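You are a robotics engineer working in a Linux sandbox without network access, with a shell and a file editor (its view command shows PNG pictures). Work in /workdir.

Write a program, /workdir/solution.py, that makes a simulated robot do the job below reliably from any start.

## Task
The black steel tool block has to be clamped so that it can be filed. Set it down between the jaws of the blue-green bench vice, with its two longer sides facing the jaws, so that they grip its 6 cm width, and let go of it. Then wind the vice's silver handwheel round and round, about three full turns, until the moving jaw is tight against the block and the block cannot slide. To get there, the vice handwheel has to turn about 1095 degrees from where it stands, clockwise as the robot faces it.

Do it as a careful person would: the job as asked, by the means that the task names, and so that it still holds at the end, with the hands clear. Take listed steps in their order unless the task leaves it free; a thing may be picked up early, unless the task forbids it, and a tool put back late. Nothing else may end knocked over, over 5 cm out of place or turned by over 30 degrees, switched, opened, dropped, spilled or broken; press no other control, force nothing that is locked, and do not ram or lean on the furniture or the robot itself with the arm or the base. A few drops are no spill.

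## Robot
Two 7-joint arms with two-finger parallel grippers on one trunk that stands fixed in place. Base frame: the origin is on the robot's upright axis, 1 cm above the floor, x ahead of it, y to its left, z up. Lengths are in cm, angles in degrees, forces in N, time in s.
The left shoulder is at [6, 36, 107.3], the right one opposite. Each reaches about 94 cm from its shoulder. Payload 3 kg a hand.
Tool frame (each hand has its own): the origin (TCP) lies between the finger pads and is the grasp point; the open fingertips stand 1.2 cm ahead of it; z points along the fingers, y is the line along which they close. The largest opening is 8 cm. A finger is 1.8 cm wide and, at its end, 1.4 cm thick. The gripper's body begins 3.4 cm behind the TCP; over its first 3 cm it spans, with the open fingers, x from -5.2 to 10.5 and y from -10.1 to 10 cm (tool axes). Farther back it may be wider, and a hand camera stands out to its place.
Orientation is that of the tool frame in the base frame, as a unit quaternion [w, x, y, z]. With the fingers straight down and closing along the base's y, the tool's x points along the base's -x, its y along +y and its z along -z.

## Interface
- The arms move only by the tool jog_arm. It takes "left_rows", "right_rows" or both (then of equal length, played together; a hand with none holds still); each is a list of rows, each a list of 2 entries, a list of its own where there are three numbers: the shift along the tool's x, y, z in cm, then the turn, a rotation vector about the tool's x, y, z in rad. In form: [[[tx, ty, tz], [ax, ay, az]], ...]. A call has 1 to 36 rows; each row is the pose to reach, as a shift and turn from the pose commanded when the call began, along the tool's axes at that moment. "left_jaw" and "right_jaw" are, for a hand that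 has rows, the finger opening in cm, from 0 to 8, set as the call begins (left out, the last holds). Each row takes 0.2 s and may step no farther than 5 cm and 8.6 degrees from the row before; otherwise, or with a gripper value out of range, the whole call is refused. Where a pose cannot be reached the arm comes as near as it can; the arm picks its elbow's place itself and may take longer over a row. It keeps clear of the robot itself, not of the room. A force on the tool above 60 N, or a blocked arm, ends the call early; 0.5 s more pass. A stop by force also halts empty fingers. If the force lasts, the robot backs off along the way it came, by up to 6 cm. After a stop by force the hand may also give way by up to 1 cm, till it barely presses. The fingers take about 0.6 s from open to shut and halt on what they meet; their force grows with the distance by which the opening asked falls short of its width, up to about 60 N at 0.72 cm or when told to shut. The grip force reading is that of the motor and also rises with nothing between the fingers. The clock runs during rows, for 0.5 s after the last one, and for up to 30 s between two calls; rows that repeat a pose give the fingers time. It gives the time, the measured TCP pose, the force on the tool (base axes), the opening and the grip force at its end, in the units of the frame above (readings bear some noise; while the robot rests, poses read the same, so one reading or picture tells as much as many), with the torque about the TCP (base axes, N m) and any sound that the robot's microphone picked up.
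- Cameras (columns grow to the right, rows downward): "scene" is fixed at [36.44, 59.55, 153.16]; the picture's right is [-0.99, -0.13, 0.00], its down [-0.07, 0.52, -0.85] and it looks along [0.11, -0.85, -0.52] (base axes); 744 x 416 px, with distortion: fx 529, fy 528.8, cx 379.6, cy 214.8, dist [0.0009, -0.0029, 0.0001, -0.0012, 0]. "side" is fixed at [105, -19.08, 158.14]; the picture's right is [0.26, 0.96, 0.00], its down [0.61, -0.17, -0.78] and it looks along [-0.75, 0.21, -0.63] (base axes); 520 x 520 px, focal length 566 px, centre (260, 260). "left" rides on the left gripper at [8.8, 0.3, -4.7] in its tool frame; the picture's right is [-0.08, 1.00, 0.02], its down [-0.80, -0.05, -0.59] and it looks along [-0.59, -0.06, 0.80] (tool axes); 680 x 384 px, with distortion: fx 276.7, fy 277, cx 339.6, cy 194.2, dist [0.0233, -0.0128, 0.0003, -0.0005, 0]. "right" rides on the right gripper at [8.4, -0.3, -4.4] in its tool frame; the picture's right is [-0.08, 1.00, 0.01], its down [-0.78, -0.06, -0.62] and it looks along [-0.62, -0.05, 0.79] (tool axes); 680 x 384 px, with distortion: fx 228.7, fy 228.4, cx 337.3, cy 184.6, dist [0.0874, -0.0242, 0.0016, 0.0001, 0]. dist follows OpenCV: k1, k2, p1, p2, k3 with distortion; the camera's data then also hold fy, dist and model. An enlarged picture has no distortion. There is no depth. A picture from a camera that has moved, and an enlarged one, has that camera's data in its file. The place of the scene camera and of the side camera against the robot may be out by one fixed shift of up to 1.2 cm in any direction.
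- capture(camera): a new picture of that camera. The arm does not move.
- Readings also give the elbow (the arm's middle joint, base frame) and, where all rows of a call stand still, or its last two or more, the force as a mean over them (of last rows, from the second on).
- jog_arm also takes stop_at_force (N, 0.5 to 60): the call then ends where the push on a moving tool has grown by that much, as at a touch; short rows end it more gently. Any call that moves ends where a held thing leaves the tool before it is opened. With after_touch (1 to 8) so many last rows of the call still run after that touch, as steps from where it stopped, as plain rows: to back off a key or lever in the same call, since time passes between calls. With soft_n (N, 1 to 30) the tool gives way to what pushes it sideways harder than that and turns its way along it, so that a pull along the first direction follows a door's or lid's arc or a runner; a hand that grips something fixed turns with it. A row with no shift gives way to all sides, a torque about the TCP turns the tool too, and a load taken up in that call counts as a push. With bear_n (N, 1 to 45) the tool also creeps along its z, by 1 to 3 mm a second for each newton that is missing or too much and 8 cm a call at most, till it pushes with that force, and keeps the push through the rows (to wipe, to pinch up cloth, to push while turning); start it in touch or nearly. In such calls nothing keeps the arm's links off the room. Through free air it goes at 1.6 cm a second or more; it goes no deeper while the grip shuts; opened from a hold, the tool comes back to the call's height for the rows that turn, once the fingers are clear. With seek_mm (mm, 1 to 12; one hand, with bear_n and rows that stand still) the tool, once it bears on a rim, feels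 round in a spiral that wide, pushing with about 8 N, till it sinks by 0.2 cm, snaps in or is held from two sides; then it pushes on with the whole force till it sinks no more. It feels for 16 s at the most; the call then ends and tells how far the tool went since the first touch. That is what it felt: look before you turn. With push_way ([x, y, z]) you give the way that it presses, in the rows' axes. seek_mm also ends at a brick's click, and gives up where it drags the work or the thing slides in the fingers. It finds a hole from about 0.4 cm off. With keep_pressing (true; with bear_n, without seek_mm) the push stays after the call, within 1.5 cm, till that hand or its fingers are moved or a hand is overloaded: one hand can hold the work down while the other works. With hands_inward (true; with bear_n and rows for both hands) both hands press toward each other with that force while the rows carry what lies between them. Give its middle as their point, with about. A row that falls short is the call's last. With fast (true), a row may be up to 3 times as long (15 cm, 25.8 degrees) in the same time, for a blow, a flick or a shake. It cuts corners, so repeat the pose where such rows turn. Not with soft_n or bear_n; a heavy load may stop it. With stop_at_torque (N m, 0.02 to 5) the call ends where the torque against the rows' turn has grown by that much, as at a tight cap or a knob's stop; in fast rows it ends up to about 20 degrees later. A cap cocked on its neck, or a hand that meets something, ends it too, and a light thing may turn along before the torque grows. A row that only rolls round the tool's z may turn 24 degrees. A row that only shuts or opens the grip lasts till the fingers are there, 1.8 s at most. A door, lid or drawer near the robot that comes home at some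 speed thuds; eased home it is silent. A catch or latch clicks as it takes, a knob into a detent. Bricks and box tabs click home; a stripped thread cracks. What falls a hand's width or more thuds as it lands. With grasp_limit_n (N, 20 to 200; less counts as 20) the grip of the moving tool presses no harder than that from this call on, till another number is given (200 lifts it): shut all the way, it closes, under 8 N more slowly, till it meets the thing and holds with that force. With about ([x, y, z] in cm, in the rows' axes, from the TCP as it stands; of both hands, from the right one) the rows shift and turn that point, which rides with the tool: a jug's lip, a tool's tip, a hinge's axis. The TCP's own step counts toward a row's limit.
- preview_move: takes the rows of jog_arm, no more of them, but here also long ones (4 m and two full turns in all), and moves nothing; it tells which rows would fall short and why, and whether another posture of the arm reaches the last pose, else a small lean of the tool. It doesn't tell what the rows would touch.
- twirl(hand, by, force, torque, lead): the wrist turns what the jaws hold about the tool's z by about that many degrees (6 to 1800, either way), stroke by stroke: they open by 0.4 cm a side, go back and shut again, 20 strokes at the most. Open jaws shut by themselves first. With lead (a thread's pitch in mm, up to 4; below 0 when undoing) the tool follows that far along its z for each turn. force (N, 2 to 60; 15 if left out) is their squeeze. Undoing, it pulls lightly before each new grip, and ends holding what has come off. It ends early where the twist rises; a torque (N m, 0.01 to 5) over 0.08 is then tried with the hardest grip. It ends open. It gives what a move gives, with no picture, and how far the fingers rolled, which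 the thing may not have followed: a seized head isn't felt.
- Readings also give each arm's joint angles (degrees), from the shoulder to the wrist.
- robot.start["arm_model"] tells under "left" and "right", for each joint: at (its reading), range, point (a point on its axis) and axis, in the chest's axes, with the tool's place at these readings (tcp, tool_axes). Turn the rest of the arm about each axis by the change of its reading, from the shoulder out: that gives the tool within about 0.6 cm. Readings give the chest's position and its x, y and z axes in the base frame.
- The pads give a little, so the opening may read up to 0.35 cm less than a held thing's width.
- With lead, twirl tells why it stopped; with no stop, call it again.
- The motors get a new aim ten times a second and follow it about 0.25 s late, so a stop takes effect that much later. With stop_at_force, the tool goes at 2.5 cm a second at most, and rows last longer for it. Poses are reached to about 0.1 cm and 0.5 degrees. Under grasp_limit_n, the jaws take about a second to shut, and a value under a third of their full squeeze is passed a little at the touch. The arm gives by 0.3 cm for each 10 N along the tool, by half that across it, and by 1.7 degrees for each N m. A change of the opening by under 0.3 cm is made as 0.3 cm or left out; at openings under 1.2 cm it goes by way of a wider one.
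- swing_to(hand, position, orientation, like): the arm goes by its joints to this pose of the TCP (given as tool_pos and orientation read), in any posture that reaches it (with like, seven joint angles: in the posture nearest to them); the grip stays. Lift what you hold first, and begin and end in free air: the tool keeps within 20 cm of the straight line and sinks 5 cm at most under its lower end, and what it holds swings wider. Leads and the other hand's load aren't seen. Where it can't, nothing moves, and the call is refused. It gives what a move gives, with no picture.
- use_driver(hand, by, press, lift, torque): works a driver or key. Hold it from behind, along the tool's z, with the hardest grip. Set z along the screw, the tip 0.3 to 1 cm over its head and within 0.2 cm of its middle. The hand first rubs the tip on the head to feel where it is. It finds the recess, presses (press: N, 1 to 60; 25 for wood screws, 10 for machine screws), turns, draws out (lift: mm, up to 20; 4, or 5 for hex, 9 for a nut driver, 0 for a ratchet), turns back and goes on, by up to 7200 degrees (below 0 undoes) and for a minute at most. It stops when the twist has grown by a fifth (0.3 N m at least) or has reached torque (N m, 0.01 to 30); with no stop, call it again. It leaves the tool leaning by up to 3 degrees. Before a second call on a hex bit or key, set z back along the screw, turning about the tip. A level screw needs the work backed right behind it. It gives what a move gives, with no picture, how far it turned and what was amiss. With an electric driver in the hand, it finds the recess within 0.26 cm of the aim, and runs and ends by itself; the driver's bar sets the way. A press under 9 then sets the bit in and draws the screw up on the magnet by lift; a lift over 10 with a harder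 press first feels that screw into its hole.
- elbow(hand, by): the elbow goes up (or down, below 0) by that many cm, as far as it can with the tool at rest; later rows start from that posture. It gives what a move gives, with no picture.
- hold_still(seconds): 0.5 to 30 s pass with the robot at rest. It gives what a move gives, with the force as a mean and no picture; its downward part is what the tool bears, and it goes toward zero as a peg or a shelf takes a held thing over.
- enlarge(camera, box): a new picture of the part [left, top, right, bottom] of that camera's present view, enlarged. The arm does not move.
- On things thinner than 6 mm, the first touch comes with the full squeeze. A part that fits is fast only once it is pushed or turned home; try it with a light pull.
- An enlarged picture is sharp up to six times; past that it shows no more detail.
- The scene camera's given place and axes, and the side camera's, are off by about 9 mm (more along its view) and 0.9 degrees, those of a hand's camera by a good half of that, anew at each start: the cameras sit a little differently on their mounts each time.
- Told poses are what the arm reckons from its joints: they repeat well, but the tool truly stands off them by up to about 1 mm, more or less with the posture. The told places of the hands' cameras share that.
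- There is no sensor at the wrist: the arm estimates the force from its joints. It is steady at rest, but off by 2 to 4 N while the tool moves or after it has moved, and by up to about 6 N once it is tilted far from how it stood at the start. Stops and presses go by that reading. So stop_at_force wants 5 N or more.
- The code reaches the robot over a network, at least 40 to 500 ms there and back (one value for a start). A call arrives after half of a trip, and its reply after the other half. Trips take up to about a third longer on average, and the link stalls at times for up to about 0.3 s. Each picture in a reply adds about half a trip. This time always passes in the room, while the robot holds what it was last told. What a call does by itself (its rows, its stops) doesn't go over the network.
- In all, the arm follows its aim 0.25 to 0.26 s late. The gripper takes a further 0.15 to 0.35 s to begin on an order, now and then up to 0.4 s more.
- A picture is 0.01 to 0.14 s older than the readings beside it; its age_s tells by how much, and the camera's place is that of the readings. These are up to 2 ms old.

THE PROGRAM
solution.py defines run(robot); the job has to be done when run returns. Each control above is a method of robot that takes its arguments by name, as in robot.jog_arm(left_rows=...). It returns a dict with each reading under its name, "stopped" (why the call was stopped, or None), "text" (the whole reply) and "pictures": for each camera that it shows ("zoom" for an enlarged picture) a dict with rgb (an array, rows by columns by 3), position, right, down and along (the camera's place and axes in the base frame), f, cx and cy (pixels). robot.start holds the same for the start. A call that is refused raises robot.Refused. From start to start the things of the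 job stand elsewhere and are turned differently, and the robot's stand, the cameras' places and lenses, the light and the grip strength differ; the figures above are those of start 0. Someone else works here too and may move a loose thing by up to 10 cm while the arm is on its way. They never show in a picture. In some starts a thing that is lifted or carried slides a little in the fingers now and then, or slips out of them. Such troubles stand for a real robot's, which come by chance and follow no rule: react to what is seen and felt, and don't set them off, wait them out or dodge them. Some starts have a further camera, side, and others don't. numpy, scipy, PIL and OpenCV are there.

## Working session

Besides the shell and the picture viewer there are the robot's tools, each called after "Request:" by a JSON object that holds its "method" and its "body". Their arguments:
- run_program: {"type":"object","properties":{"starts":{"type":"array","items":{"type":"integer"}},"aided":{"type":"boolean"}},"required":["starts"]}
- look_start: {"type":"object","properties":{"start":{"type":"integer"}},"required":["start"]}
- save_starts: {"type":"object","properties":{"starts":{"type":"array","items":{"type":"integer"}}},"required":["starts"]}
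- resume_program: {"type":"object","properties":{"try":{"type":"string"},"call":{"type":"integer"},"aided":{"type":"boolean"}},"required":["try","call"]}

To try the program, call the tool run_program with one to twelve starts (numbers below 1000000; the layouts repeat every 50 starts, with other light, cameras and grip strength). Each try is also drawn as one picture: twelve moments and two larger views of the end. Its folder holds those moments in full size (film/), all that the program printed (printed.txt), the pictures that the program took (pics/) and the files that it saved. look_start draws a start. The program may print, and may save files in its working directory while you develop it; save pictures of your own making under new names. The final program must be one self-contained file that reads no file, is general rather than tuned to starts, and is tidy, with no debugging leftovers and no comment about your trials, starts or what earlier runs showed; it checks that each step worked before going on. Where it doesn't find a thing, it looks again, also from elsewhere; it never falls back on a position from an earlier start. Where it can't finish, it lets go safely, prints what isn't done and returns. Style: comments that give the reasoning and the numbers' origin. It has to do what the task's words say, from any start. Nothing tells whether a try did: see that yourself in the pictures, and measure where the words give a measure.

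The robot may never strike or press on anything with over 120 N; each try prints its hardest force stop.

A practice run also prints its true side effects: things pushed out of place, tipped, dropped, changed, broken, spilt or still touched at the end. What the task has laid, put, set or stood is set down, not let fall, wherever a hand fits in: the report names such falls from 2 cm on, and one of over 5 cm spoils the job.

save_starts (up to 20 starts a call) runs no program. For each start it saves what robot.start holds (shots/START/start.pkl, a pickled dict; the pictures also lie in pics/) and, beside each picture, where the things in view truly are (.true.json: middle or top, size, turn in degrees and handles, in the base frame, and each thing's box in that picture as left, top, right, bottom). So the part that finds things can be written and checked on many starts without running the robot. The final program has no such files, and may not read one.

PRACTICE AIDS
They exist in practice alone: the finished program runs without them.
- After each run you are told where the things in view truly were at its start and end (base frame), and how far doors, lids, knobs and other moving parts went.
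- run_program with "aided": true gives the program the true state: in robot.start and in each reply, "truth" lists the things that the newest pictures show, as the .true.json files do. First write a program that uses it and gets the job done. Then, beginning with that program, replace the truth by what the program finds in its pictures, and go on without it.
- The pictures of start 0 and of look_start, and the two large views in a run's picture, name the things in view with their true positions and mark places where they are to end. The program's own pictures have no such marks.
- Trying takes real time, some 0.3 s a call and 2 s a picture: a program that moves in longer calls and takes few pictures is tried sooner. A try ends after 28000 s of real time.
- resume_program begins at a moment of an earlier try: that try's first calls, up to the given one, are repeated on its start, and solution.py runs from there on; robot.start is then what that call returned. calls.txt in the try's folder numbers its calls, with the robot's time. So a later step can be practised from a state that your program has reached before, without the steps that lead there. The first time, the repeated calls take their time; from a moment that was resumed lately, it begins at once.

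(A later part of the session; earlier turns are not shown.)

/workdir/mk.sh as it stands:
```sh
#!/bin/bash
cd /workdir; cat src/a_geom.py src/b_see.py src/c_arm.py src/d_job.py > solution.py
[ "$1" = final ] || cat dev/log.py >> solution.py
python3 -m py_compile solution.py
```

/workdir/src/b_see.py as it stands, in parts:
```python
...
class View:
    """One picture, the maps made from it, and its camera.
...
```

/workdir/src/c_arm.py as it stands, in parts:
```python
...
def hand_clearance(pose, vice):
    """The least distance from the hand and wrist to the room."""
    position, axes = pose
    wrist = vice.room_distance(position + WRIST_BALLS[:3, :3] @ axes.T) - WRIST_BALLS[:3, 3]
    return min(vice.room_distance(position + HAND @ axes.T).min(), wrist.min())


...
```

```bash
cd /workdir && cat src/b_see.py
```

```text
# ------------------------------------------------------------------ seeing

HANDS = ("left", "right")
# How far a camera may sit off its told place (cm) and axes (degrees), as the interface states.
HAND_MOUNT, FIXED_MOUNT = [0.4] * 3 + [0.4] * 3, [0.8] * 3 + [0.7] * 3
VICE_SEEN = 0.5  # agreement: about 0.8 for the vice, about 0.3 by chance
BLOCK_SEEN = 0.5  # likeness: 0.7 to 1 for the block in free view


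def tool_pose(reply, hand):
    w, x, y, z = reply[hand + "_orientation"]
    return np.array(reply[hand + "_tool_pos"], float), Rotation.from_quat([x, y, z, w]).as_matrix()


def pick(image, pixels):
    """Bilinear samples of an image at an array of (column, row); 0 outside it."""
    where = [pixels[..., 1], pixels[..., 0]]
    return ndimage.map_coordinates(image, where, order=1, output=np.float32)


class View:
    """One picture, the maps made from it, and its camera.

    `mount` is the camera's mounting error (shift and turn in its own axes). All views of one
    camera share that array, and fits refine it in place.
    """

    def __init__(self, camera, picture, mount, reply):
        self.camera, self.mount = camera, mount
        self.place = np.array(picture["position"], float)
        self.axes = np.array([picture["right"], picture["down"], picture["along"]], float).T
        self.focal = np.array([picture["f"], picture.get("fy", picture["f"])])
        self.centre = np.array([picture["cx"], picture["cy"]])
        self.distortion = picture.get("dist", np.zeros(5))
        rgb = cv2.GaussianBlur(np.asarray(picture["rgb"], np.float32), (0, 0), 0.7)
        self.colour = np.sqrt(rgb + 10).transpose(2, 0, 1)  # the root evens out the grain
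        self.dark = -np.log(rgb.mean(2) + 12)  # in logs, contrast doesn't depend on the light
        self.teal = self.teal_map(cv2.GaussianBlur(rgb, (0, 0), 1.0))
        self.free = np.zeros(rgb.shape[:2], np.uint8)  # 1 where neither border nor finger is
        self.free[4:-4, 4:-4] = 1
        if camera in HANDS:
            position, axes = tool_pose(reply, camera)
            # A finger's tip and root with 0.6 cm all round, for the mounting error.
            finger = np.vstack([box((-1.5, -0.6, -1.2), (1.5, 2, 1.8)),
                                box((-1.7, -0.3, -5), (1.7, 3.4, -3))])
            finger[:, 1] += reply[camera + "_gripper_width"] / 2
            for side in (1, -1):
                pixels = self.project(position + (finger * [1, side, 1]) @ axes.T)
                cv2.fillConvexPoly(self.free, cv2.convexHull(pixels.astype(np.int32)), 0)

    @staticmethod
    def teal_map(rgb):
        """0 to 1: green and blue about equal, and both well over red."""
        logs = np.log(rgb + 8)
        tint = logs - logs.mean(2, keepdims=True)
        greyish = (length(tint) < 0.22) & (rgb.mean(2) > 50)
        if greyish.any():  # floor, wall and robot are grey: their tint is the camera's cast
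            logs = logs - np.median(tint[greyish], 0)
        red, green, blue = logs.transpose(2, 0, 1)
        strength = (green + blue) / 2 - red
        hue = (blue - green) / np.maximum(strength, 0.05)  # green paint < -0.5, blue paint > 0.7
        return np.clip(strength / 0.2 - 0.3, 0, 1) * np.clip(3 - 5 * np.abs(hue - 0.05), 0, 1)

    @property
    def eye(self):
        return self.place + self.axes @ self.mount[:3]

    def project(self, points):
        seen = (points - self.eye) @ (self.axes @ turn(self.mount[3:]))
        depth = np.maximum(seen[..., 2], 1e-3)
        x, y = seen[..., 0] / depth, seen[..., 1] / depth
        x, y = np.clip(x, -5, 5), np.clip(y, -5, 5)
        r2 = np.minimum(x * x + y * y, 3)  # beyond the picture the lens formula folds back
        k1, k2, p1, p2, k3 = self.distortion
        gain = 1 + r2 * (k1 + r2 * (k2 + r2 * k3))
        bent = [x * gain + 2 * p1 * x * y + p2 * (r2 + 2 * x * x),
                y * gain + 2 * p2 * x * y + p1 * (r2 + 2 * y * y)]
        return np.stack(bent, -1) * self.focal + self.centre

    def sample(self, image, points):
        """The map's values where the points show, and whether they are in free view."""
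        pixels = self.project(points)
        return pick(image, pixels), pick(self.free, pixels) > 0.5


class Matches:
    """For points on a model's edges, the picture's edge within `reach` pixels across each.

    With a long reach only the borders of the marked solids are sought, with their sign, since
    those can't be mixed up. With a short one, any edge of any colour counts.
    """

    def __init__(self, view, shape, corners, reach, part=None):
        a, b, share = shape.edge_samples(corners, view.eye)
        points, along = between(corners, a, b, share), corners[b] - corners[a]
        pixels = view.project(points)
        tangent = view.project(points + 0.01 * along) - pixels
        tangent /= length(tangent)[:, None] + 1e-12
        normal = tangent[:, ::-1] * [1, -1]
        steps = np.arange(-reach - 1, reach + 1.01, 0.5)
        line = pixels[:, None] + steps[:, None] * normal[:, None]
        band = np.array([line + k * tangent[:, None] for k in (-1, 0, 1)])
        usable = pick(view.free, pixels) > 0.5
        if part is not None:
            usable &= part[a]
        if reach > 3:
            across = np.cross(along, points - view.eye)  # the 3-D way of `normal`
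            across *= 0.1 / length(across)[:, None]
            ahead, behind = (shape.marked[shape.cast(corners, view.eye, points + way)[1]]
                             for way in (across, -across))
            profile = pick(getattr(view, shape.cue), band).mean(0)
            # Times 4 brings the cue's steps to the size of the colour's.
            slope = 4 * (profile[:, 2:] - profile[:, :-2]) * (ahead - behind)[:, None]
            usable &= ahead != behind
        else:
            profile = np.stack([pick(channel, band).mean(0) for channel in view.colour], -1)
            slope = length(profile[:, 2:] - profile[:, :-2])
        before, middle, after, steps = slope[:, :-2], slope[:, 1:-1], slope[:, 2:], steps[2:-2]
        merit = middle * (middle > before) * (middle >= after) * np.exp(-1.5 * (steps / reach) ** 2)
        best = np.arange(len(merit)), merit.argmax(1)
        bend = np.minimum(before[best] - 2 * middle[best] + after[best], -1e-6)
        offset = steps[best[1]] + 0.25 * (before[best] - after[best]) / bend  # parabola's peak
        found = usable & (merit[best] > 0.12)  # weaker steps are grain
        self.sought = usable.sum()
        self.where = a[found], b[found], share[found]
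        self.target = (pixels + offset[:, None] * normal)[found]
        self.normal, self.weight = normal[found], np.minimum(middle[best] / 0.6, 1)[found]
        self.view = view

    def misses(self, corners):
        """How many pixels each model point lies off its edge."""
        pixels = self.view.project(between(corners, *self.where))
        return np.sum((pixels - self.target) * self.normal, 1)


def fit(views, shape, corners_of, guess, spread, reaches, calibrate=False):
    """Refine the values `guess` (uncertain by `spread`) until corners_of(values) lies on the
    views' edges. With `calibrate`, the cameras' mounting errors are refined too."""
    mounts = {view.camera: view.mount for view in views} if calibrate else {}
    count = len(guess)
    state = np.concatenate([guess, *mounts.values()])
    prior = np.concatenate([guess, np.zeros(6 * len(mounts))])
    unit = np.concatenate([spread, *[HAND_MOUNT if c in HANDS else FIXED_MOUNT for c in mounts]])

    def adopt(values):
        for mount, error in zip(mounts.values(), values[count:].reshape(-1, 6)):
            mount[:] = error
        return corners_of(values[:count])

    def misses(matches, values):
        corners = adopt(values)
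        return np.concatenate([m.misses(corners) for m in matches])

    for reach in reaches:
        matches = [Matches(view, shape, adopt(state), reach) for view in views]
        miss = misses(matches, state)
        slopes = np.array([misses(matches, state + 1e-3 * d) - miss for d in np.diag(unit)]) / 1e-3
        strength = np.concatenate([m.weight for m in matches])
        step = np.zeros(len(state))
        for _ in range(6):  # least squares, reweighted so that wrong matches lose their say
            weight = strength / (1 + ((miss + step @ slopes) / (0.3 * reach)) ** 2) / reach
            step = -np.linalg.solve(slopes * weight @ slopes.T + np.eye(len(state)),
                                    slopes @ (weight * miss) + (state - prior) / unit)
        state = state + step * unit
    adopt(state)
    return state[:count]


def agreement(views, shape, corners, part=None):
    """The share of the model's visible edges (or those of a part, given as a mask of corners)
    that the pictures show within a pixel."""
    matches = [Matches(view, shape, corners, 3, part) for view in views]
    hits = sum(np.sum(np.abs(m.misses(corners)) < 1) for m in matches)
    return hits / max(sum(m.sought for m in matches), 30)


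def fit_vice(views, vice, reaches):
    return Vice(fit(views, VICE, lambda values: Vice(values).corners(), vice.values,
                    [2, 2, 2, 5, 0.03, 2, 0.05], reaches, calibrate=True))


def read_wheel_and_jaw(views, vice):
    """Try every angle of the peg and every place of the moving jaw against the pictures."""
    def best(options, part):
        return max(options, key=lambda v: agreement(views, VICE, v.corners(), part))

    vice = best([vice.wound(a, vice.travel) for a in range(-180, 180, 2)], PEG_CORNERS)
    return best([vice.wound(vice.wheel, t) for t in np.arange(-1.5, 2.5, 0.05)], SLIDING_CORNERS)


def find_vice(views):
    """Search all that the arms can reach for the vice's pattern of blue-green; None if absent."""
    low, size = np.array([-10, -110, 62]), (130, 220, 60)
    cells = grid(*map(np.arange, size))
    votes = np.zeros(len(cells))
    for view in views:
        teal, free = view.sample(cv2.GaussianBlur(view.teal, (0, 0), 2), cells + low)
        votes += (teal - 0.3) * free  # a hand may hide it, so "not teal" counts for less
    votes = votes.reshape(size)
    # Teal: the tops of both jaws and of the bearing, and the base's flanks. Not teal: the gap,
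    # where bed and plates show, and the air all round.
    pattern = [(grid((6, 8.5, 11), (-4.5, -1.5, 1.5, 4.5), [JAW_TOP]), 1),
               (grid([-6], (-5, -2.5, 0, 2.5, 5), [JAW_TOP]), 1),
               (grid([-11.4], (-2, 0, 2), [9.5]), 0.5),
               (grid((-11, -6, 0, 6, 11), (-6, 6), [4]), 0.5),
               (grid((-1.5, 0, 1.5), (-3, 0, 3), [7.5]), -1),
               (grid((-12, -6, 0, 6, 12), (-11, 11), [6]), -1),
               (grid((-19, 17), (-6, 0, 6), [6]), -1)]
    seeds = cells[np.argsort(ndimage.uniform_filter(votes, (5, 5, 1)).ravel())[-6000:]]
    guesses = []
    for yaw in range(-90, 91, 6):  # the handwheel faces the robot, more or less
        origins = seeds - rot_z(yaw) @ [8.5, 0, JAW_TOP]  # a seed stands for the fixed jaw's top
        score = 0
        for points, weight in pattern:
            where = (origins[:, None] + points @ rot_z(yaw).T).transpose(2, 0, 1)
            score = score + weight * ndimage.map_coordinates(votes, where, order=0).mean(1)
        guesses.append((score.max(), *(origins[score.argmax()] + low), yaw, 1, 0, 0))
    for _, *values in sorted(guesses, reverse=True)[:3]:
        vice = fit_vice(views, Vice(values), (20, 16, 12, 9, 6, 4, 3, 2))
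        if sum(agreement([view], VICE, vice.corners()) > VICE_SEEN for view in views) >= 2:
            return vice
        for view in views:
            view.mount[:] = 0
    return None


def pin_places(view, vice, floor):
    """The likeliest places of a block's pin, were the block standing at the height `floor` of
    the vice frame: small spots that are brighter than everything right round them."""
    xs, ys = np.arange(-22, 32, 0.15), np.arange(-14, 52, 0.15)  # the bench within reach
    points = vice.at(grid(xs, ys, [floor + PINS[0, 2]]))
    dark, free = (a.reshape(len(xs), -1) for a in view.sample(view.dark, points))
    dark = cv2.GaussianBlur(dark, (0, 0), 1)
    ring = np.abs(length(grid(range(-6, 7), range(-6, 7))).reshape(13, 13) - 5) < 0.5  # 0.75 cm
    spot = (cv2.erode(dark, ring.astype(np.uint8)) - dark) * free
    peaks = np.flatnonzero((spot == cv2.dilate(spot, np.ones((9, 9)))) & (spot > 0.1))
    return points[peaks[np.argsort(-spot.ravel()[peaks])[:12]]]


def block_likeness(view, feet, axes, scale):
    """How much the view looks like an upright block at each of the poses: about 1 if so, 0 or
    less if not. Pins must be bright, the body evenly dark, and the outline darker inside."""
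    def sample(local):
        return view.sample(view.dark, feet[:, None] + scale * local @ axes.transpose(0, 2, 1))

    eye = np.einsum("nij,ni->nj", axes, view.eye - feet) / scale
    inside = grid(np.linspace(-2.8, 2.8, 5), np.linspace(-2.3, 2.3, 5), (0.6, BODY_TOP))
    body, free = sample(inside[length(inside[:, None] - PINS).min(1) > 1])
    shade = np.quantile(body, 0.15, axis=1)
    sight = eye[:, None] - PINS
    at_boss_top = PINS + sight * (BOSS_TOP - PINS[0, 2]) / sight[..., 2:]
    behind_boss = np.minimum(length(at_boss_top[..., :2]),
                             length((at_boss_top + PINS)[..., :2] / 2)) < BOSS_RADIUS + 0.2
    pins, shown = sample(PINS)
    pins = np.where(shown & ~behind_boss, np.clip((shade[:, None] - pins) / 0.35 - 1, -1, 1), 0.3)
    outline = 0
    for way, half, side in (((1, 0, 0), HALF_LENGTH, (0, 2.2, 0)), ((0, 1, 0), HALF_WIDTH, (2.7, 0, 0))):
        for out in (np.array(way), -np.array(way)):
            # A side that faces the camera ends at its foot, any other at its top.
            height = np.where(eye @ out > half, 0.3, BODY_TOP - 0.3)[:, None, None]
            edge = half * out + np.outer(np.linspace(-1, 1, 5), side) + height * UP
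            step = sample(edge - 0.35 * out)[0] - sample(edge + 0.35 * out)[0]
            outline = outline + np.clip(step / 0.3, -0.5, 1).mean(1) / 4
    black = np.clip((shade - np.median(view.dark)) / 0.5, -2, 1)
    return (0.45 * pins.mean(1) + 0.35 * outline + 0.2 * black) * (free.mean(1) > 0.7)


def spot_block(views, vice):
    """The best pose for an upright block on the bench or in the vice, and its likeness."""
    best = None, 0.0
    for floor in (0, BED):
        pins = np.vstack([pin_places(view, vice, floor) for view in views])
        axes = np.tile(turn(np.outer(np.arange(0, 360, 4), UP)), (len(pins), 1, 1))
        feet = np.repeat(pins, 90, 0) - vice.scale * axes @ PINS[0]
        on_vice = np.all(np.abs(vice.local(feet)[:, :2]) < ((2, 6) if floor else (15, 9)), 1)
        feet, axes = feet[on_vice == bool(floor)], axes[on_vice == bool(floor)]
        if len(feet):
            likeness = [block_likeness(view, feet, axes, vice.scale) for view in views]
            score = length(np.maximum(likeness, 0).T)  # a view in which it is hidden has no veto
            if score.max() > best[1]:
                best = (feet[score.argmax()], axes[score.argmax()]), score.max()
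    return best


def fit_block(views, pose, scale, spread, reaches):
    """Refine a block's pose. `spread` says how far it may shift, and turn about its boss, along
    the base's axes."""
    boss = scale * (BODY_TOP + BOSS_TOP) / 2 * UP

    def moved(change):
        axes = turn(change[3:]) @ pose[1]
        return pose[0] + change[:3] + (pose[1] - axes) @ boss, axes

    return moved(fit(views, BLOCK, lambda change: block_corners(moved(change), scale),
                     np.zeros(6), spread, reaches))


def block_shows(view, pose, scale):
    return block_likeness(view, pose[0][None], pose[1][None], scale)[0] > BLOCK_SEEN
```

```bash
cd /workdir && cat src/c_arm.py
```

```text
# ------------------------------------------------------------------ the arms

# Points on the hand in the tool frame: the body, the lump on its -x side, the camera on its
# stalk, and the outsides of the fingers as they stand open round the boss.
HAND = np.vstack([grid((-2.5, 0, 2.5), np.linspace(-10.1, 10.1, 11), (-3.4, -7, -10.5)),
                  grid([-5.2], (-2.5, 0, 2.5), (-3.4, -7.5)),
                  grid((7, 11.5), (-2, 2), (-3.4, -8)),
                  grid([0], (-4.4, 4.4), [-0.5]), grid([0], (-5.5, 5.5), [-2.5])])
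# Balls (place in the tool frame, radius) round the wrist and the hand.
WRIST_BALLS = np.array([(0, 0, -25, 5.5), (0, 0, -18, 5), (0, 0, -12, 5), (0, 7, -7, 3.5),
                        (0, -7, -7, 3.5), (9, 0, -6, 2.5)])
SHELF = (-21, -50, 0), (14.5, 50, 74)  # the trunk's shelf, which carries the arms
COLUMN_RADIUS = 7.5  # of an arm between the shelf and its shoulder


def rotate(matrices, vectors):
    return np.einsum("...ij,...j->...i", matrices, vectors)


def angle_about(axis, a, b):
    """The turn about the axis that takes a toward b."""
    return np.degrees(np.arctan2(np.cross(a, b) @ axis, np.sum(a * b, -1) - (a @ axis) * (b @ axis)))


def two_turns(outer, inner, a, b, branch):
    """Turns about two axes, square to each other, that take a to b, and whether they exist."""
    along_outer, along_inner = b @ outer, a @ inner
    rest = np.sum(a * a, -1) - along_outer ** 2 - along_inner ** 2
    halfway = (np.outer(along_outer, outer) + np.outer(along_inner, inner)
               + np.outer(branch * np.sqrt(np.abs(rest)), np.cross(outer, inner)))
    return angle_about(outer, halfway, b), angle_about(inner, a, halfway), rest >= 0


def hand_axes(yaw, pitch):
    """The hand pointing down, leant about its closing line (above 0 the camera rises), then
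    turned about the upright."""
    return rot_z(yaw) @ rot_y(pitch) @ DOWN


def hand_clearance(pose, vice):
    """The least distance from the hand and wrist to the room."""
    position, axes = pose
    wrist = vice.room_distance(position + WRIST_BALLS[:3, :3] @ axes.T) - WRIST_BALLS[:3, 3]
    return min(vice.room_distance(position + HAND @ axes.T).min(), wrist.min())


def raised(pose, height):
    return pose[0] + height * UP, pose[1]


def backed(pose, distance):
    return pose[0] - distance * pose[1][:, 2], pose[1]


class Linkage:
    """One arm's joints, from robot.start["arm_model"]: which postures reach a pose, how easily."""

    def __init__(self, start, hand):
        model = start["arm_model"][hand]
        chest, origin = np.array(start["chest axes"]), np.array(start["chest position"])
        self.rest = np.array(model["at"])
        self.low, self.high = np.array(model["range"]).T
        self.points = origin + np.array(model["point"]) @ chest
        self.axes = np.array(model["axis"]) @ chest
        self.axes /= length(self.axes)[:, None]
        self.tcp = origin + np.array(model["tcp"]) @ chest
        self.tool = (np.array(model["tool_axes"]) @ chest).T
        self.shoulder = self.points[0]

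    def postures(self, pose):
        """All postures that reach the pose, with the last joint in steps of 4 degrees. That
        joint fixes the wrist; the wrist's distance gives the elbow, and the rest follows."""
        def spin(joint, angles):
            return turn(np.outer(angles, self.axes[joint]))

        last, wrist_branch, shoulder_branch = grid(
            np.arange(self.low[6] + 2, self.high[6], 4), (1, -1), (1, -1)).T
        shoulder, elbow, wrist, flange = self.points[[0, 3, 4, 6]]
        d7 = last - self.rest[6]
        whole = pose[1] @ self.tool.T
        six = whole @ spin(6, -d7)
        goal = pose[0] + whole @ (flange - self.tcp) + six @ (wrist - flange)
        upper, fore = length(shoulder - elbow), length(wrist - elbow)
        cosine = (upper ** 2 + fore ** 2 - length(goal - shoulder) ** 2) / (2 * upper * fore)
        bend = angle_about(self.axes[3], shoulder - elbow, wrist - elbow)
        d4 = np.sign(bend) * np.degrees(np.arccos(np.clip(cosine, -1, 1))) - bend
        d5, d6, wrist_ok = two_turns(
            self.axes[4], self.axes[5], rotate(six.transpose(0, 2, 1), shoulder - goal),
            (shoulder - elbow) @ spin(3, d4) + elbow - wrist, wrist_branch)
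        three = six @ spin(5, -d6) @ spin(4, -d5) @ spin(3, -d4)
        d1, d2, shoulder_ok = two_turns(
            self.axes[0], self.axes[1], np.tile(self.axes[2], (len(d7), 1)), three @ self.axes[2],
            shoulder_branch)
        d3 = angle_about(self.axes[2], self.axes[3],
                         spin(1, -d2) @ spin(0, -d1) @ three @ self.axes[3])
        middle = (self.low + self.high) / 2
        joints = middle + wrap(self.rest + np.c_[d1, d2, d3, d4, d5, d6, d7] - middle)
        in_range = np.all((joints > self.low) & (joints < self.high), 1)
        return joints[(np.abs(cosine) < 1) & wrist_ok & shoulder_ok & in_range]

    def balls(self, joints):
        """Centres (per posture) and radii of balls that cover the arm; five for the elbow and
        forearm, then WRIST_BALLS."""
        forearm = (self.points[3] - self.points[4]) @ self.axes[4] * self.axes[4]
        centres = np.vstack([self.points[3], self.points[4] + np.outer((0.9, 0.6, 0.3, 0), forearm),
                             self.tcp + WRIST_BALLS[:, :3] @ self.tool.T])
        centres = np.tile(centres, (len(joints), 1, 1))
        for joint in range(6, -1, -1):
            spin = turn(np.outer(joints[:, joint] - self.rest[joint], self.axes[joint]))
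            moved = centres[:, 5 if joint > 3 else 0:]
            moved[:] = self.points[joint] + rotate(spin[:, None], moved - self.points[joint])
        return centres, np.r_[7.5, 6.5, 6.5, 7, 7, WRIST_BALLS[:, 3]]

    def ease(self, pose, vice):
        """How easily the pose is held (1 with room to spare in every way, 0 only just, below 0
        not at all), and in which posture."""
        joints = self.postures(pose)
        if not len(joints):
            return -1.0, self.rest
        centres, radii = self.balls(joints)
        own = [box_distance(centres, *SHELF)]
        for shoulder in (self.shoulder, self.shoulder * [1, -1, 1]):
            own.append(box_distance(centres, shoulder * [1, 1, 0], shoulder) - COLUMN_RADIUS)
        spare = [np.minimum(joints - self.low, self.high - joints).min(1) / 25,
                 (joints[:, 3] - 27) / 30,  # the elbow's offsets make 27 degrees the full stretch
                 (np.min(own, 0) - radii).min(1) / 5,
                 (vice.room_distance(centres[:, :5]) - radii[:5]).min(1) / 8]
        # Straight moves from the usual elbow-up posture don't lead to much rolled links.
        rolled = np.abs(joints[:, [2, 4]]) / 100
        ease = np.minimum(np.min(spare, 0), 1) * (1 - 0.1 * np.sum(rolled ** 3, 1))
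        return ease.max(), joints[ease.argmax()]


class Arm:
    """Moves one hand through poses in the base frame."""

    def __init__(self, robot, hand):
        self.robot, self.hand = robot, hand
        self.side = 1 if hand == "left" else -1
        self.linkage = Linkage(robot.start, hand)
        self.reply = robot.start
        self.pose = self.measured  # the commanded pose, which rows are reckoned from
        self.calibrated = False
        picture = robot.start["pictures"][hand]
        self.camera = (picture["position"] - self.pose[0]) @ self.pose[1]
        # A line of sight a little over the picture's middle, clear of the fingers.
        self.sight = (np.array(picture["along"]) - 0.15 * np.array(picture["down"])) @ self.pose[1]

    @property
    def measured(self):
        return tool_pose(self.reply, self.hand)

    def reading(self, name):
        return np.array(self.reply[f"{self.hand}_{name}"])

    def rows(self, poses):
        position, axes = self.pose
        return {self.hand + "_rows": [[((p - position) @ axes).tolist(),
                                       np.radians(turn_vector(axes.T @ r)).tolist()] for p, r in poses]}

    def follow(self, poses, jaw=None, **options):
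        """Pass through the poses, a row each. False if the move was stopped or fell short."""
        if jaw is not None:
            options[self.hand + "_jaw"] = float(jaw)
        for first in range(0, len(poses), 36):
            part = poses[first:first + 36]
            self.reply = self.robot.jog_arm(**self.rows(part), **options)
            if self.reply["stopped"] or "out of reach" in self.reply["text"]:
                self.pose = self.measured
                return False
            self.pose = part[-1]
        return True

    def can_follow(self, poses):
        thinned = poses[::-1][::len(poses) // 36 + 1][::-1]
        return "fall short" not in self.robot.preview_move(**self.rows(thinned))["text"]

    def lean_and_yaw(self, pose, last_joint):
        """Split an orientation into a lean from straight down and a yaw. The yaw is counted as
        the last joint counts it, so that no turn goes through that joint's stop."""
        position, axes = pose
        lean = np.cross(-UP, axes[:, 2])
        lean *= np.degrees(np.arctan2(length(lean), -axes[2, 2])) / max(length(lean), 1e-9)
        expected = bearing(position - self.linkage.shoulder) + self.side * last_joint
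        return np.r_[lean, expected + wrap(bearing(turn(-lean) @ -axes[:, 0]) - expected)]

    def path(self, goal, via=(), last_joint=None, step=3.0):
        """Rows from here through the points `via` to the goal, turning evenly on the way."""
        now = self.reading("joint angles")[6]
        begin = self.lean_and_yaw(self.pose, now)
        change = self.lean_and_yaw(goal, now if last_joint is None else last_joint) - begin
        points = np.array([self.pose[0], *via, goal[0]])
        gone = np.r_[0, np.cumsum(length(np.diff(points, axis=0)) + 1e-6)]
        count = int(max(gone[-1] / step, (length(change[:3]) + abs(change[3])) / 8)) + 1
        poses = []
        for share in np.arange(1, count + 1) / count:
            angles = begin + share * change
            position = np.array([np.interp(share * gone[-1], gone, axis) for axis in points.T])
            poses.append((position, turn(angles[:3]) @ hand_axes(angles[3], 0)))
        return poses

    def move(self, goal, step=2.0, **options):
        return self.follow(self.path(goal, step=step), **options)

    def grip(self, opening, **options):
        """Set the fingers and give the opening that they come to."""
        self.follow([self.pose], jaw=opening, **options)
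        return float(self.reading("gripper_width"))

    def travel(self, goal, vice, step=3.0, **options):
        """Go to a pose through free air: straight if that is clear and within reach, else by
        the shortest detour (higher, back from the bench, or away from the cabinet) that is."""
        here, there = self.pose[0], goal[0]
        shifts = grid((0, -10, -22), (0, 10, 22), (0, 8, 18))[1:] @ vice.axes.T
        detours = [[]] + [[here + share * (there - here) + shift]
                          for shift in shifts for share in (0, 0.5, 1)]
        detours.sort(key=lambda via: length(np.diff([here, *via, there], axis=0)).sum())
        needed = min(3, hand_clearance(self.pose, vice) - 0.2, hand_clearance(goal, vice) - 0.2)
        last_joint = self.linkage.ease(goal, vice)[1][6]
        paths = (self.path(goal, via, last_joint, step) for via in detours)
        clear = (path for path in paths if all(hand_clearance(p, vice) > needed for p in path))
        for path in itertools.islice(clear, 12):
            if self.can_follow(path):
                # The repeated pose lets the arm settle before a picture is taken.
                if not self.follow(path + path[-1:], **options):
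                    raise Setback(f"the {self.hand} arm was stopped on its way")
                return
        raise Setback(f"the {self.hand} arm has no clear way to {np.round(there)}")

    def view_pose(self, target, distance, swivel, pitch, vice):
        """A pose from which the camera sees the target, as near as is easy to the one with this
        pitch that is swivelled so far from the arm's own direction."""
        ahead = bearing(target - self.linkage.shoulder)
        options = []
        for yaw, lean in grid(swivel + np.array([0, -20, 20, -40, 40]), range(pitch, -46, -15)):
            axes = hand_axes(ahead + yaw, lean)
            pose = target - axes @ (self.camera + distance * self.sight), axes
            ease = min(self.linkage.ease(pose, vice)[0], hand_clearance(pose, vice) / 6, 0.7)
            options.append((ease - 0.003 * (abs(yaw - swivel) + abs(lean - pitch)), pose))
        return max(options, key=lambda option: option[0])[1]
```

```bash
cd /workdir && cat src/d_job.py; cat dev/log.py
```

```text
# ------------------------------------------------------------------ the job

LIFT = JAW_TOP + 1.2  # the height over the bench at which the block's foot is carried
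PEG_GRIP = -18.4  # where the peg is held: the pads are wholly on it, the hand clears the wheel
TIGHT = 40  # push on the peg that counts as tight: a firm hand, and under the robot's 60 N stop


def boss_grasp(block, facet, pitch, scale):
    """The hand closing on two flats of the boss, with the fingertips 3 mm over the body. Held
    there, the fingers stay above the vice's jaws."""
    tip = 1.2 * np.cos(np.radians(pitch)) + 0.9 * abs(np.sin(np.radians(pitch)))
    foot, axes = block
    return (foot + (scale * BODY_TOP + 0.3 + tip) * axes[:, 2],
            axes @ hand_axes(36 * facet, pitch))


def rolling_offset(angle):
    """How far the pads stand off the peg's middle, along their faces, `angle` degrees into a
    quarter turn that begins with the peg moving along the fingers' closing line.

    The peg is fixed in the wheel, so it turns between the pads of a hand that doesn't. While a
    pad pushes it, it just slips round. For the last 35 degrees, where the pads drag it by
    friction, it rolls along the outer pad instead. The hand moves to suit, and the roll is
    shared out to both sides of the pads' middle.
    """
    return PEG_RADIUS * np.radians(13 - max(angle - 55, 0))


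class Job:
    def __init__(self, robot):
        self.robot = robot
        self.arms = [Arm(robot, hand) for hand in HANDS]
        self.mounts = {camera: np.zeros(6) for camera in robot.start["pictures"]}
        self.vice = None
        self.vice_views = []  # the pictures that the vice is fitted to
        self.arm = None  # the arm at work
        self.to_do = "the block is not in the vice and the vice is not wound tight"

    # ---- looking

    def look(self, camera):
        reply = self.robot.capture(camera=camera)
        return View(camera, reply["pictures"][camera], self.mounts[camera], reply)

    def locate_vice(self):
        """Find the vice in the first pictures, or else after swivelling the hands in place."""
        start = self.robot.start
        views = [View(c, picture, self.mounts[c], start) for c, picture in start["pictures"].items()]
        self.vice = find_vice(views)
        for swivel in (-40, 80):
            if self.vice is None:
                for arm in self.arms:
                    arm.move((arm.pose[0] + [-4, 0, 2], rot_z(swivel) @ arm.pose[1]), stop_at_force=20)
                views += [self.look(camera) for camera in self.mounts]
                self.vice = find_vice(views)
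        if self.vice is None:
            raise Setback("the vice was not found")
        self.vice_views = views
        self.vice = read_wheel_and_jaw(views, self.vice)

    def add_vice_view(self):
        view = self.look(self.arm.hand)
        self.vice_views.append(view)
        self.vice = fit_vice(self.vice_views, self.vice, (14, 9, 6, 4, 3, 2))
        return agreement([view], VICE, self.vice.corners()) > VICE_SEEN

    def survey_poses(self, arm, target):
        """Three close views of a point of the vice. They differ in yaw and in pitch, for only a
        turning hand tells its camera's mounting error from the vice's place."""
        return [arm.view_pose(self.vice.at(target), 25, swivel * arm.side, pitch, self.vice)
                for swivel, pitch in ((0, 25), (55, 0), (-45, 0))]

    def locate_block(self):
        """Find the block in new pictures, if need be from several places over the bench."""
        block, likeness = spot_block([self.look(camera) for camera in self.mounts], self.vice)
        for place, swivel in (((-2, 14, 3), 0), ((0, 3, 6), 40), ((-2, 28, 3), -40), ((-2, 14, 3), 60)):
            if likeness > 2 * BLOCK_SEEN:  # as good as a clear sight from two cameras
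                break
            arm = self.arm or self.arms[0]
            pose = arm.view_pose(self.vice.at(place), 32, swivel, 15, self.vice)
            self.take_over(arm, [pose], (-4, 0, 7))
            arm.travel(pose, self.vice, jaw=8)
            block, likeness = spot_block([self.look(camera) for camera in self.mounts], self.vice)
            likeness *= 1.4  # from so near, one camera will do
        if likeness < 2 * BLOCK_SEEN:
            raise Setback("no upright block was seen on the bench or in the vice")
        return block

    # ---- sharing the room between the arms

    def take_over(self, arm, poses, target):
        """Get an arm ready to work at the poses: the other one makes room, and the arm's camera
        is calibrated on the point `target` of the vice."""
        survey = [] if arm.calibrated else self.survey_poses(arm, target)
        postures = [arm.linkage.ease(pose, self.vice)[1] for pose in survey + poses]
        self.park(self.arms[arm is self.arms[0]], *arm.linkage.balls(np.array(postures)))
        self.arm = arm
        good = 0
        for pose in survey:
            try:
                arm.travel(pose, self.vice, jaw=8)
            except Setback:
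                continue  # two views are enough
            good += self.add_vice_view()
        if survey and good < 2:
            raise Setback(f"the {arm.hand} camera got no good views of the vice")
        arm.calibrated = True

    def park(self, arm, centres, radii):
        """Swing an idle arm about its shoulder, no farther than leaves 12 cm to these balls."""
        def gap(joints):
            own, own_radii = arm.linkage.balls(joints[None])
            return (length(centres[:, :, None] - own[0]) - radii[:, None] - own_radii).min()

        if gap(arm.reading("joint angles")) > 12:
            return
        options = []
        for outward, reach, height in grid(range(-30, 106, 15), (33, 45), (20, 35, 48)):
            yaw = arm.side * outward
            pose = arm.linkage.shoulder + rot_z(yaw) @ [reach, 0, height], hand_axes(yaw, 0)
            ease, joints = arm.linkage.ease(pose, self.vice)
            merit = min(2 * ease, gap(joints) / 12, hand_clearance(pose, self.vice) / 8, 1)
            options.append((merit - 0.002 * length(pose[0] - arm.pose[0]), pose))
        arm.travel(max(options, key=lambda option: option[0])[1], self.vice, step=4)

    # ---- putting the block into the vice

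    def seat(self, flipped):
        """The block's pose in the middle of the gap, longer sides to the jaws."""
        vice = self.vice
        return vice.at((vice.travel / 2, 0, BED)), rot_z(vice.yaw + (-90 if flipped else 90))

    def is_seated(self, block):
        x, y, z = self.vice.local(block[0])
        askew = wrap(bearing(block[1][:, 0]) - self.vice.yaw - 90, 180)
        return abs(x) < 1.3 and abs(y) < 1.5 and abs(z - BED) < 0.6 and abs(askew) < 8

    def plan_carry(self, block):
        """Choose the arm, the boss's facet, the hand's pitch and the way round for the block
        that leave most to spare at both ends, with little lean and little turning."""
        vice, options = self.vice, []
        for arm, pitch in itertools.product(self.arms, (0, -12, 15, 30, 45)):
            def rate(place, facet):
                pose = boss_grasp(place, facet, pitch, vice.scale)
                low, joints = arm.linkage.ease(pose, vice)
                rise = (LIFT - vice.local(place[0])[2]) * vice.scale
                high = arm.linkage.ease(raised(pose, rise), vice)[0]
                return min(low, high, hand_clearance(pose, vice) / 1.5), joints[6]

            picks = [rate(block, facet) for facet in range(10)]
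            puts = [rate(self.seat(False), facet) for facet in range(10)]
            for facet, flipped in itertools.product(range(10), (False, True)):
                (pick_ease, begin), (put_ease, end) = picks[facet], puts[(facet + 5 * flipped) % 10]
                now = arm.reading("joint angles")[6]
                cost = 0.004 * abs(pitch) + 0.001 * abs(end - begin) + 0.0005 * abs(begin - now)
                merit = min(pick_ease, put_ease) * (1 - cost + 0.2 * (arm is self.arm))
                options.append((merit, arm, facet, pitch, flipped))
        merit, *plan = max(options, key=lambda option: option[0])
        if merit <= 0:
            raise Setback("neither arm reaches both the block and the vice")
        return plan

    def pick_up(self, block, facet, pitch):
        """Take the block by its boss and give its pose as gripped. It is looked at at each stage
        of the way down, since someone may move it meanwhile."""
        arm, scale = self.arm, self.vice.scale
        resting = [1, 1, 0.1, 0.2, 0.2, 8]
        opening = 2 * BOSS_RADIUS * scale + 2.6
        arm.travel(raised(boss_grasp(block, facet, pitch, scale), LIFT), self.vice, jaw=8)
        views = [self.look(arm.hand)]
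        seen, likeness = spot_block(views, self.vice)
        if likeness < BLOCK_SEEN or length(seen[0] - block[0]) > 2.5:
            raise Setback("the block is no longer where it was")
        askew = wrap(bearing(seen[1][:, 0]) - bearing(block[1][:, 0]), 180)
        if abs(askew) > 15:
            raise Setback("the block is turned otherwise than it was")
        block = fit_block(views, (seen[0], rot_z(askew) @ block[1]), scale, resting, (5, 3, 3, 2))
        for height, step in ((4, 2.0), (0, 0.5)):  # at 4 cm the fingertips are just over the boss
            if not arm.move(raised(boss_grasp(block, facet, pitch, scale), height), step,
                            jaw=opening, stop_at_force=12):
                raise Setback("the hand was stopped on its way down to the block")
            views.append(self.look(arm.hand))
            if not block_shows(views[-1], block, scale):
                raise Setback("the block is no longer under the hand")
            block = fit_block(views, block, scale, resting, (3, 2))
        arm.grip(0, grasp_limit_n=200)
        self.check_grip()
        return block

    def holds_block(self):
        # The pads give by up to 0.35 cm, and the flats lie 5 % inside the corners.
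        return -0.7 < self.arm.reading("gripper_width") - 2 * BOSS_RADIUS * self.vice.scale < 0.3

    def check_grip(self):
        if not self.holds_block():
            raise Setback("the block is not between the fingers")

    def carry(self, block, flipped):
        """Lift the gripped block, bring it over the gap and lower it till the bed bears it."""
        arm, vice = self.arm, self.vice
        seat = self.seat(flipped)

        def hand_for(goal):
            return goal[0] - goal[1] @ grip[1].T @ grip[0], goal[1] @ grip[1].T

        def held():
            position, axes = arm.measured
            return position + axes @ grip[0], axes @ grip[1]

        def grip_on(pose):
            position, axes = arm.measured
            return (pose[0] - position) @ axes, axes.T @ pose[1]

        grip = grip_on(block)
        arm.move(raised(arm.pose, (LIFT - vice.local(block[0])[2]) * vice.scale), 1.5)
        self.check_grip()
        arm.travel(hand_for(raised(seat, (LIFT - BED) * vice.scale)), vice, step=2)
        self.check_grip()
        # The block may have slid in the fingers: see how it hangs, and aim with that.
        grip = grip_on(fit_block([self.look(arm.hand)], held(), vice.scale,
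                                 [0.3, 0.3, 0.5, 3, 3, 3], (14, 9, 6, 4, 3, 2)))
        arm.move(hand_for(raised(seat, (LIFT - BED) * vice.scale)))
        self.check_grip()
        if arm.move(hand_for(raised(seat, 0.7)), 0.5, stop_at_force=9):
            arm.move(hand_for(raised(seat, -1)), 0.15, stop_at_force=9)
        self.check_grip()
        if held()[0][2] - seat[0][2] > 1.5:  # half the height of the jaws
            raise Setback("the block met something above the bed")

    def let_go(self, home=None):
        """Open the hand and raise it. A block that isn't borne yet goes back to where the hand
        took it (`home`) first."""
        arm, vice = self.arm, self.vice
        if home is not None and self.holds_block():
            height = vice.at((0, 0, LIFT + BOSS_TOP))[2]
            arm.move(raised(arm.pose, height - arm.pose[0][2]))
            arm.move(raised(home, height - home[0][2]))
            arm.move(raised(home, -1), 0.3, stop_at_force=9)
        arm.grip(2 * BOSS_RADIUS * vice.scale + 2.6)
        rise = (LIFT + BOSS_TOP + 2 - vice.local(arm.pose[0])[2]) * vice.scale
        if rise > 0:
            arm.move(raised(arm.pose, rise))

    def load_vice(self):
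        """Bring the block into the vice, starting afresh from a new look after any setback."""
        block, likeness = spot_block(self.vice_views, self.vice)
        if likeness < 2 * BLOCK_SEEN:
            block = self.locate_block()
        for _ in range(8):
            arm, facet, pitch, flipped = self.plan_carry(block)
            ends = [boss_grasp(place, facet, pitch, self.vice.scale)
                    for place in (block, self.seat(flipped))]
            on_bench = self.vice.local(block[0])
            self.take_over(arm, ends + [raised(pose, LIFT) for pose in ends], (-4, 0, 7))
            home = None
            try:
                block = self.pick_up((self.vice.at(on_bench), block[1]), facet, pitch)
                home = arm.pose
                self.carry(block, flipped)
                home = None
            except Setback as setback:
                print(f"Looking again: {setback}.")
            finally:
                self.let_go(home)
            block = self.locate_block()
            if self.is_seated(block):
                self.to_do = "the vice is not wound tight"
                return
        raise Setback("the block could not be set between the jaws")

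    # ---- winding

    def crank_pose(self, wheel, roll, lean, offset=0.0):
        """The hand on the peg at this angle of the wheel. The hand leans off the screw's axis by
        `lean`, toward the side `roll` degrees clockwise from the top; its closing line is square
        to the screw, and its camera is on the side away from the wheel."""
        across = rot_x(wheel) @ (CRANK * UP) + rot_x(roll) @ (offset * UP)
        # The more the hand leans, the nearer its body comes to the wheel.
        along = PEG_GRIP - 0.04 * max(lean - 45, 0)
        return (self.vice.at(across + [along, 0, SCREW_HEIGHT]),
                self.vice.axes @ rot_x(roll) @ hand_axes(0, lean - 90))

    def plan_winding(self):
        """Ways (arm, roll, lean) to hold the peg all round its circle, easiest first. From the
        top is best: a pad then pushes the peg squarely as the vice comes tight."""
        options = []
        for arm, roll, lean in itertools.product(self.arms, (0, -30, 30, -60, 60, -90, 90), (45, 30, 60)):
            ease = min(arm.linkage.ease(self.crank_pose(wheel, roll, lean), self.vice)[0]
                       for wheel in range(0, 360, 60))
            cost = 0.003 * abs(roll) + 0.01 * abs(lean - 45)
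            options.append((ease * (1 - cost), arm, roll, lean))
        options.sort(key=lambda option: -option[0])
        return [way for merit, *way in options if merit > 0]

    def reach_peg(self):
        """Bring an open hand round the peg, in the first way that the robot finds possible."""
        for arm, roll, lean in self.plan_winding()[:8]:
            def approach(distance):  # the peg comes in between the fingers sideways
                return self.crank_pose(self.vice.wheel, roll, lean, distance)

            def circle():
                return [self.crank_pose(self.vice.wheel + a, roll, lean) for a in range(0, 361, 20)]

            try:
                self.take_over(arm, circle()[::4] + [approach(7)], (-13, 0, 8))
                arm.travel(approach(7), self.vice, jaw=8)
            except Setback:
                continue
            if self.add_vice_view() and arm.can_follow(circle()):
                if arm.move(approach(0), 0.5, jaw=4.5, stop_at_force=15):
                    return roll, lean
                arm.move(approach(7))
        raise Setback("no hand can follow the handwheel's peg")

    def stroke(self, begin, end, roll, lean):
        """Take a new, light grip and crank the wheel from one angle to another within a quarter
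        turn. False if the wheel would not go so far."""
        arm = self.arm
        quarter = (begin - roll) // 90

        def pose(wheel):
            into = wheel - roll - 90 * quarter
            offset = rolling_offset(90 - into if quarter % 2 else into)
            return self.crank_pose(wheel, roll, lean, offset if quarter % 4 in (0, 3) else -offset)

        peg = 2 * PEG_RADIUS * self.vice.scale
        arm.grip(peg + 1.2)
        arm.move(pose(begin))
        if abs(arm.grip(0, grasp_limit_n=20) - peg) > 0.4:
            raise Setback("the peg is not between the fingers")
        angles = np.linspace(begin, end, int((end - begin) / 7) + 2)[1:]
        went = arm.follow([pose(wheel) for wheel in angles], stop_at_force=30)
        if abs(arm.reading("gripper_width") - peg) > 0.4:
            raise Setback("the peg left the fingers")
        return went

    def tighten(self, wheel, roll, lean):
        arm = self.arm
        arm.grip(2 * PEG_RADIUS * self.vice.scale + 1.2)
        arm.move(self.crank_pose(wheel, roll, lean))
        idle = arm.reading("force")
        arm.grip(0, grasp_limit_n=20)
        for _ in range(20):
            wheel += 4
            arm.move(self.crank_pose(wheel, roll, lean))
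            push = (idle - arm.reading("force")) @ self.vice.axes @ rot_x(wheel + 90) @ UP
            self.look(arm.hand)
            if push > TIGHT or arm.reply["stopped"]:
                return

    def wind(self):
        roll, lean = self.reach_peg()
        wheel = self.vice.wheel
        touch = wheel + 360 * round((2 * (HALF_GAP - HALF_WIDTH) - self.vice.travel) / PITCH)
        while wheel < touch - 15:
            end = min(roll + 90 * ((wheel - roll) // 90 + 1), touch - 15)
            if not self.stroke(wheel, end, roll, lean):
                break
            wheel = end
        else:
            self.tighten(wheel, roll, lean)
        self.arm.move(self.arm.measured)
        self.arm.grip(4.5)
        self.arm.move((self.arm.pose[0] + 10 * self.vice.axes @ rot_x(roll) @ UP, self.arm.pose[1]))
        self.look(self.arm.hand)


def run(robot):
    job = Job(robot)
    try:
        job.locate_vice()
        job.load_vice()
        job.wind()
        print("The block is clamped in the vice.")
    except (Setback, robot.Refused) as reason:
        print(f"Not done: {job.to_do}, because {reason}.")


# ==== development wrapper (not part of the final program)
import pickle as _pk, sys as _sys
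_run = run
class _Log:
    def __init__(s, r): s._r = r; s.start = r.start; s.Refused = r.Refused; s.rec = []; s.n = 0
    def __getattr__(s, name):
        def call(**k):
            out = getattr(s._r, name)(**k); s.n += 1
            f = _sys._getframe(1); st = []
            while f and len(st) < 4: st.append(f.f_code.co_name); f = f.f_back
            st = '<'.join(x for x in st if x not in ('follow', 'run', '<listcomp>', 'load_vice', 'wind'))
            job = _JOB[0]
            if name == 'jog_arm':
                h = 'left' if 'left_rows' in k else 'right'
                extra = [l for l in out['text'].split('\n') if not l.startswith(('left_', 'right_', 'chest', 't:')) and 'joints allow' not in l]
                print(f"#{s.n} t{out['t']} {st} {h[0]} n{len(k[h+'_rows'])} p{out[h+'_tool_pos']} F{out[h+'_force']} w{out[h+'_gripper_width']}/{out[h+'_gripper_force']} q{[round(a) for a in out[h+'_joint angles']]}", *extra)
            elif name == 'preview_move':
                if 'short' in out['text']: print(f"#{s.n} preview {st}", out['text'][:260])
            elif name == 'capture':
                T = {t['name']: t for t in out.get('truth', [])}; b = T.get('tool block', {})
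                s.rec.append((s.n, st, k['camera'], out, {c: m.copy() for c, m in job.mounts.items()}, None if job.vice is None else job.vice.values.copy()))
                if k['camera'] in HANDS and T: print(f"#{s.n} capture {st} {k['camera']} TRUE block", b.get('centre'), b.get('yaw'), b.get('tilt'), 'wheel', T.get('vice handwheel', {}).get('now'))
            else: print(f"#{s.n} {name} {st}")
            return out
        return call
_JOB = []
_ji = Job.__init__
def _init(self, robot): _ji(self, robot); _JOB.append(self)
Job.__init__ = _init
def _show(x):
    if isinstance(x, Vice): return np.round(x.values, 3).tolist()
    if isinstance(x, Arm): return x.hand
    if isinstance(x, np.ndarray) and x.shape == (3, 3): return f"yaw{bearing(x[:,0]):.1f} tilt{np.degrees(np.arccos(min(1,x[2,2]))):.1f}"
    if isinstance(x, (np.ndarray, float)): return np.round(x, 2).tolist()
    if isinstance(x, (list, tuple)): return [_show(y) for y in x[:4]]
    return x
def _trace(owner, name):
    f = owner[name] if isinstance(owner, dict) else getattr(owner, name)
    def g(*a, **k):
        r = f(*a, **k); print('   ', name, _show(r)); return r
    owner.__setitem__(name, g) if isinstance(owner, dict) else setattr(owner, name, g)
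for _n in ('fit_vice', 'read_wheel_and_jaw', 'spot_block', 'fit_block', 'block_shows'): _trace(globals(), _n)
for _n in ('plan_carry', 'plan_winding'): _trace(Job, _n)
def run(robot):
    r = _Log(robot)
    try: _run(r)
    finally: _pk.dump(r.rec, open('rec.pkl', 'wb'))
    print('.' * 10)
```

```bash
cd /workdir && python3 - <<'E'
import re
p='src/d_job.py'; s=open(p).read()
s=s.replace('''        reply = self.robot.capture(camera=camera)
        return View(camera, reply["pictures"][camera], self.mounts[camera], reply)
''','''        picture = self.robot.capture(camera=camera)["pictures"][camera]
        return View(camera, picture, self.mounts[camera], self.arms[camera == "right"].reply)
''')
s=s.replace("hand_clearance(pose, vice) / 1.5)","hand_clearance(pose, vice))")
open(p,'w').write(s)
E
./mk.sh; cat shots/0/pics/*scene.true.json | head -80; ls shots/0 shots/0/pics runs/005_start0 runs/005_start0/pics
```

```text
{"time_s": 0.0, "things": [{"name": "tool block", "centre": [67.1, 6.5, 90.2], "size": [7.3, 6.2, 6.2], "yaw": -36.0, "tilt": 0, "foot_top_z": [87.1, 93.3], "box": [188, 343, 249, 402]}, {"name": "vice jaws", "top": [64.0, -14.5, 92.9], "size": [10.4, 8.1], "yaw": -94.0}, {"name": "vice handwheel", "centre": [48.3, -13.4, 95.1], "handles": [[45.0, -13.1, 98.4]], "moves": "turns", "axis": [1.0, -0.07, 0.0], "pivot": [50.7, -13.6, 94.7], "now": 0.0, "shut_open": [0.0, 360.0], "box": [343, 244, 389, 303]}, {"name": "vice jaw", "centre": [58.0, -14.1, 94.7], "moves": "slides", "axis": [1.0, -0.07, 0.0], "now": 0.0, "shut_open": [-1.6, 2.6], "box": [283, 240, 344, 294]}, {"name": "blast cabinet door", "centre": [50.3, -63.7, 110.4], "handles": [[43.7, -85.0, 110.4]], "moves": "turns", "axis": [0.0, 0.0, -1.0], "pivot": [51.4, -37.7, 87.3], "now": 0.0, "shut_open":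 [0.0, 110.0], "box": [352, 0, 420, 231]}]}runs/005_start0:
calls.txt
film
film.png
pics
printed.txt
solution.py
views.pkl

runs/005_start0/pics:
000_left.json
000_left.png
000_right.json
000_right.png
000_scene.json
000_scene.png
000_side.json
000_side.png
004_right.json
004_right.png
006_right.json
006_right.png
008_right.json
008_right.png
011_right.json
011_right.png
013_right.json
013_right.png
016_right.json
016_right.png
018_right.json
018_right.png
021_right.json
021_right.png
024_right.json
024_right.png
026_right.json
026_right.png
033_left.json
033_left.png
037_left.json
037_left.png
039_left.json
039_left.png
043_left.json
043_left.png
045_left.json
045_left.png
049_left.json
049_left.png
051_left.json
051_left.png
055_left.json
055_left.png
088_left.json
088_left.png
093_left.json
093_left.png
095_left.json
095_left.png
097_left.json
097_left.png
099_left.json
099_left.png
102_left.json
102_left.png
104_left.json
104_left.png
106_left.json
106_left.png
108_left.json
108_left.png
111_left.json
111_left.png
113_left.json
113_left.png
115_left.json
115_left.png
117_left.json
117_left.png

shots/0:
pics
start.pkl

shots/0/pics:
000_left.json
000_left.png
000_left.true.json
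000_right.json
000_right.png
000_right.true.json
000_scene.json
000_scene.png
000_scene.true.json
000_side.json
000_side.png
000_side.true.json
```

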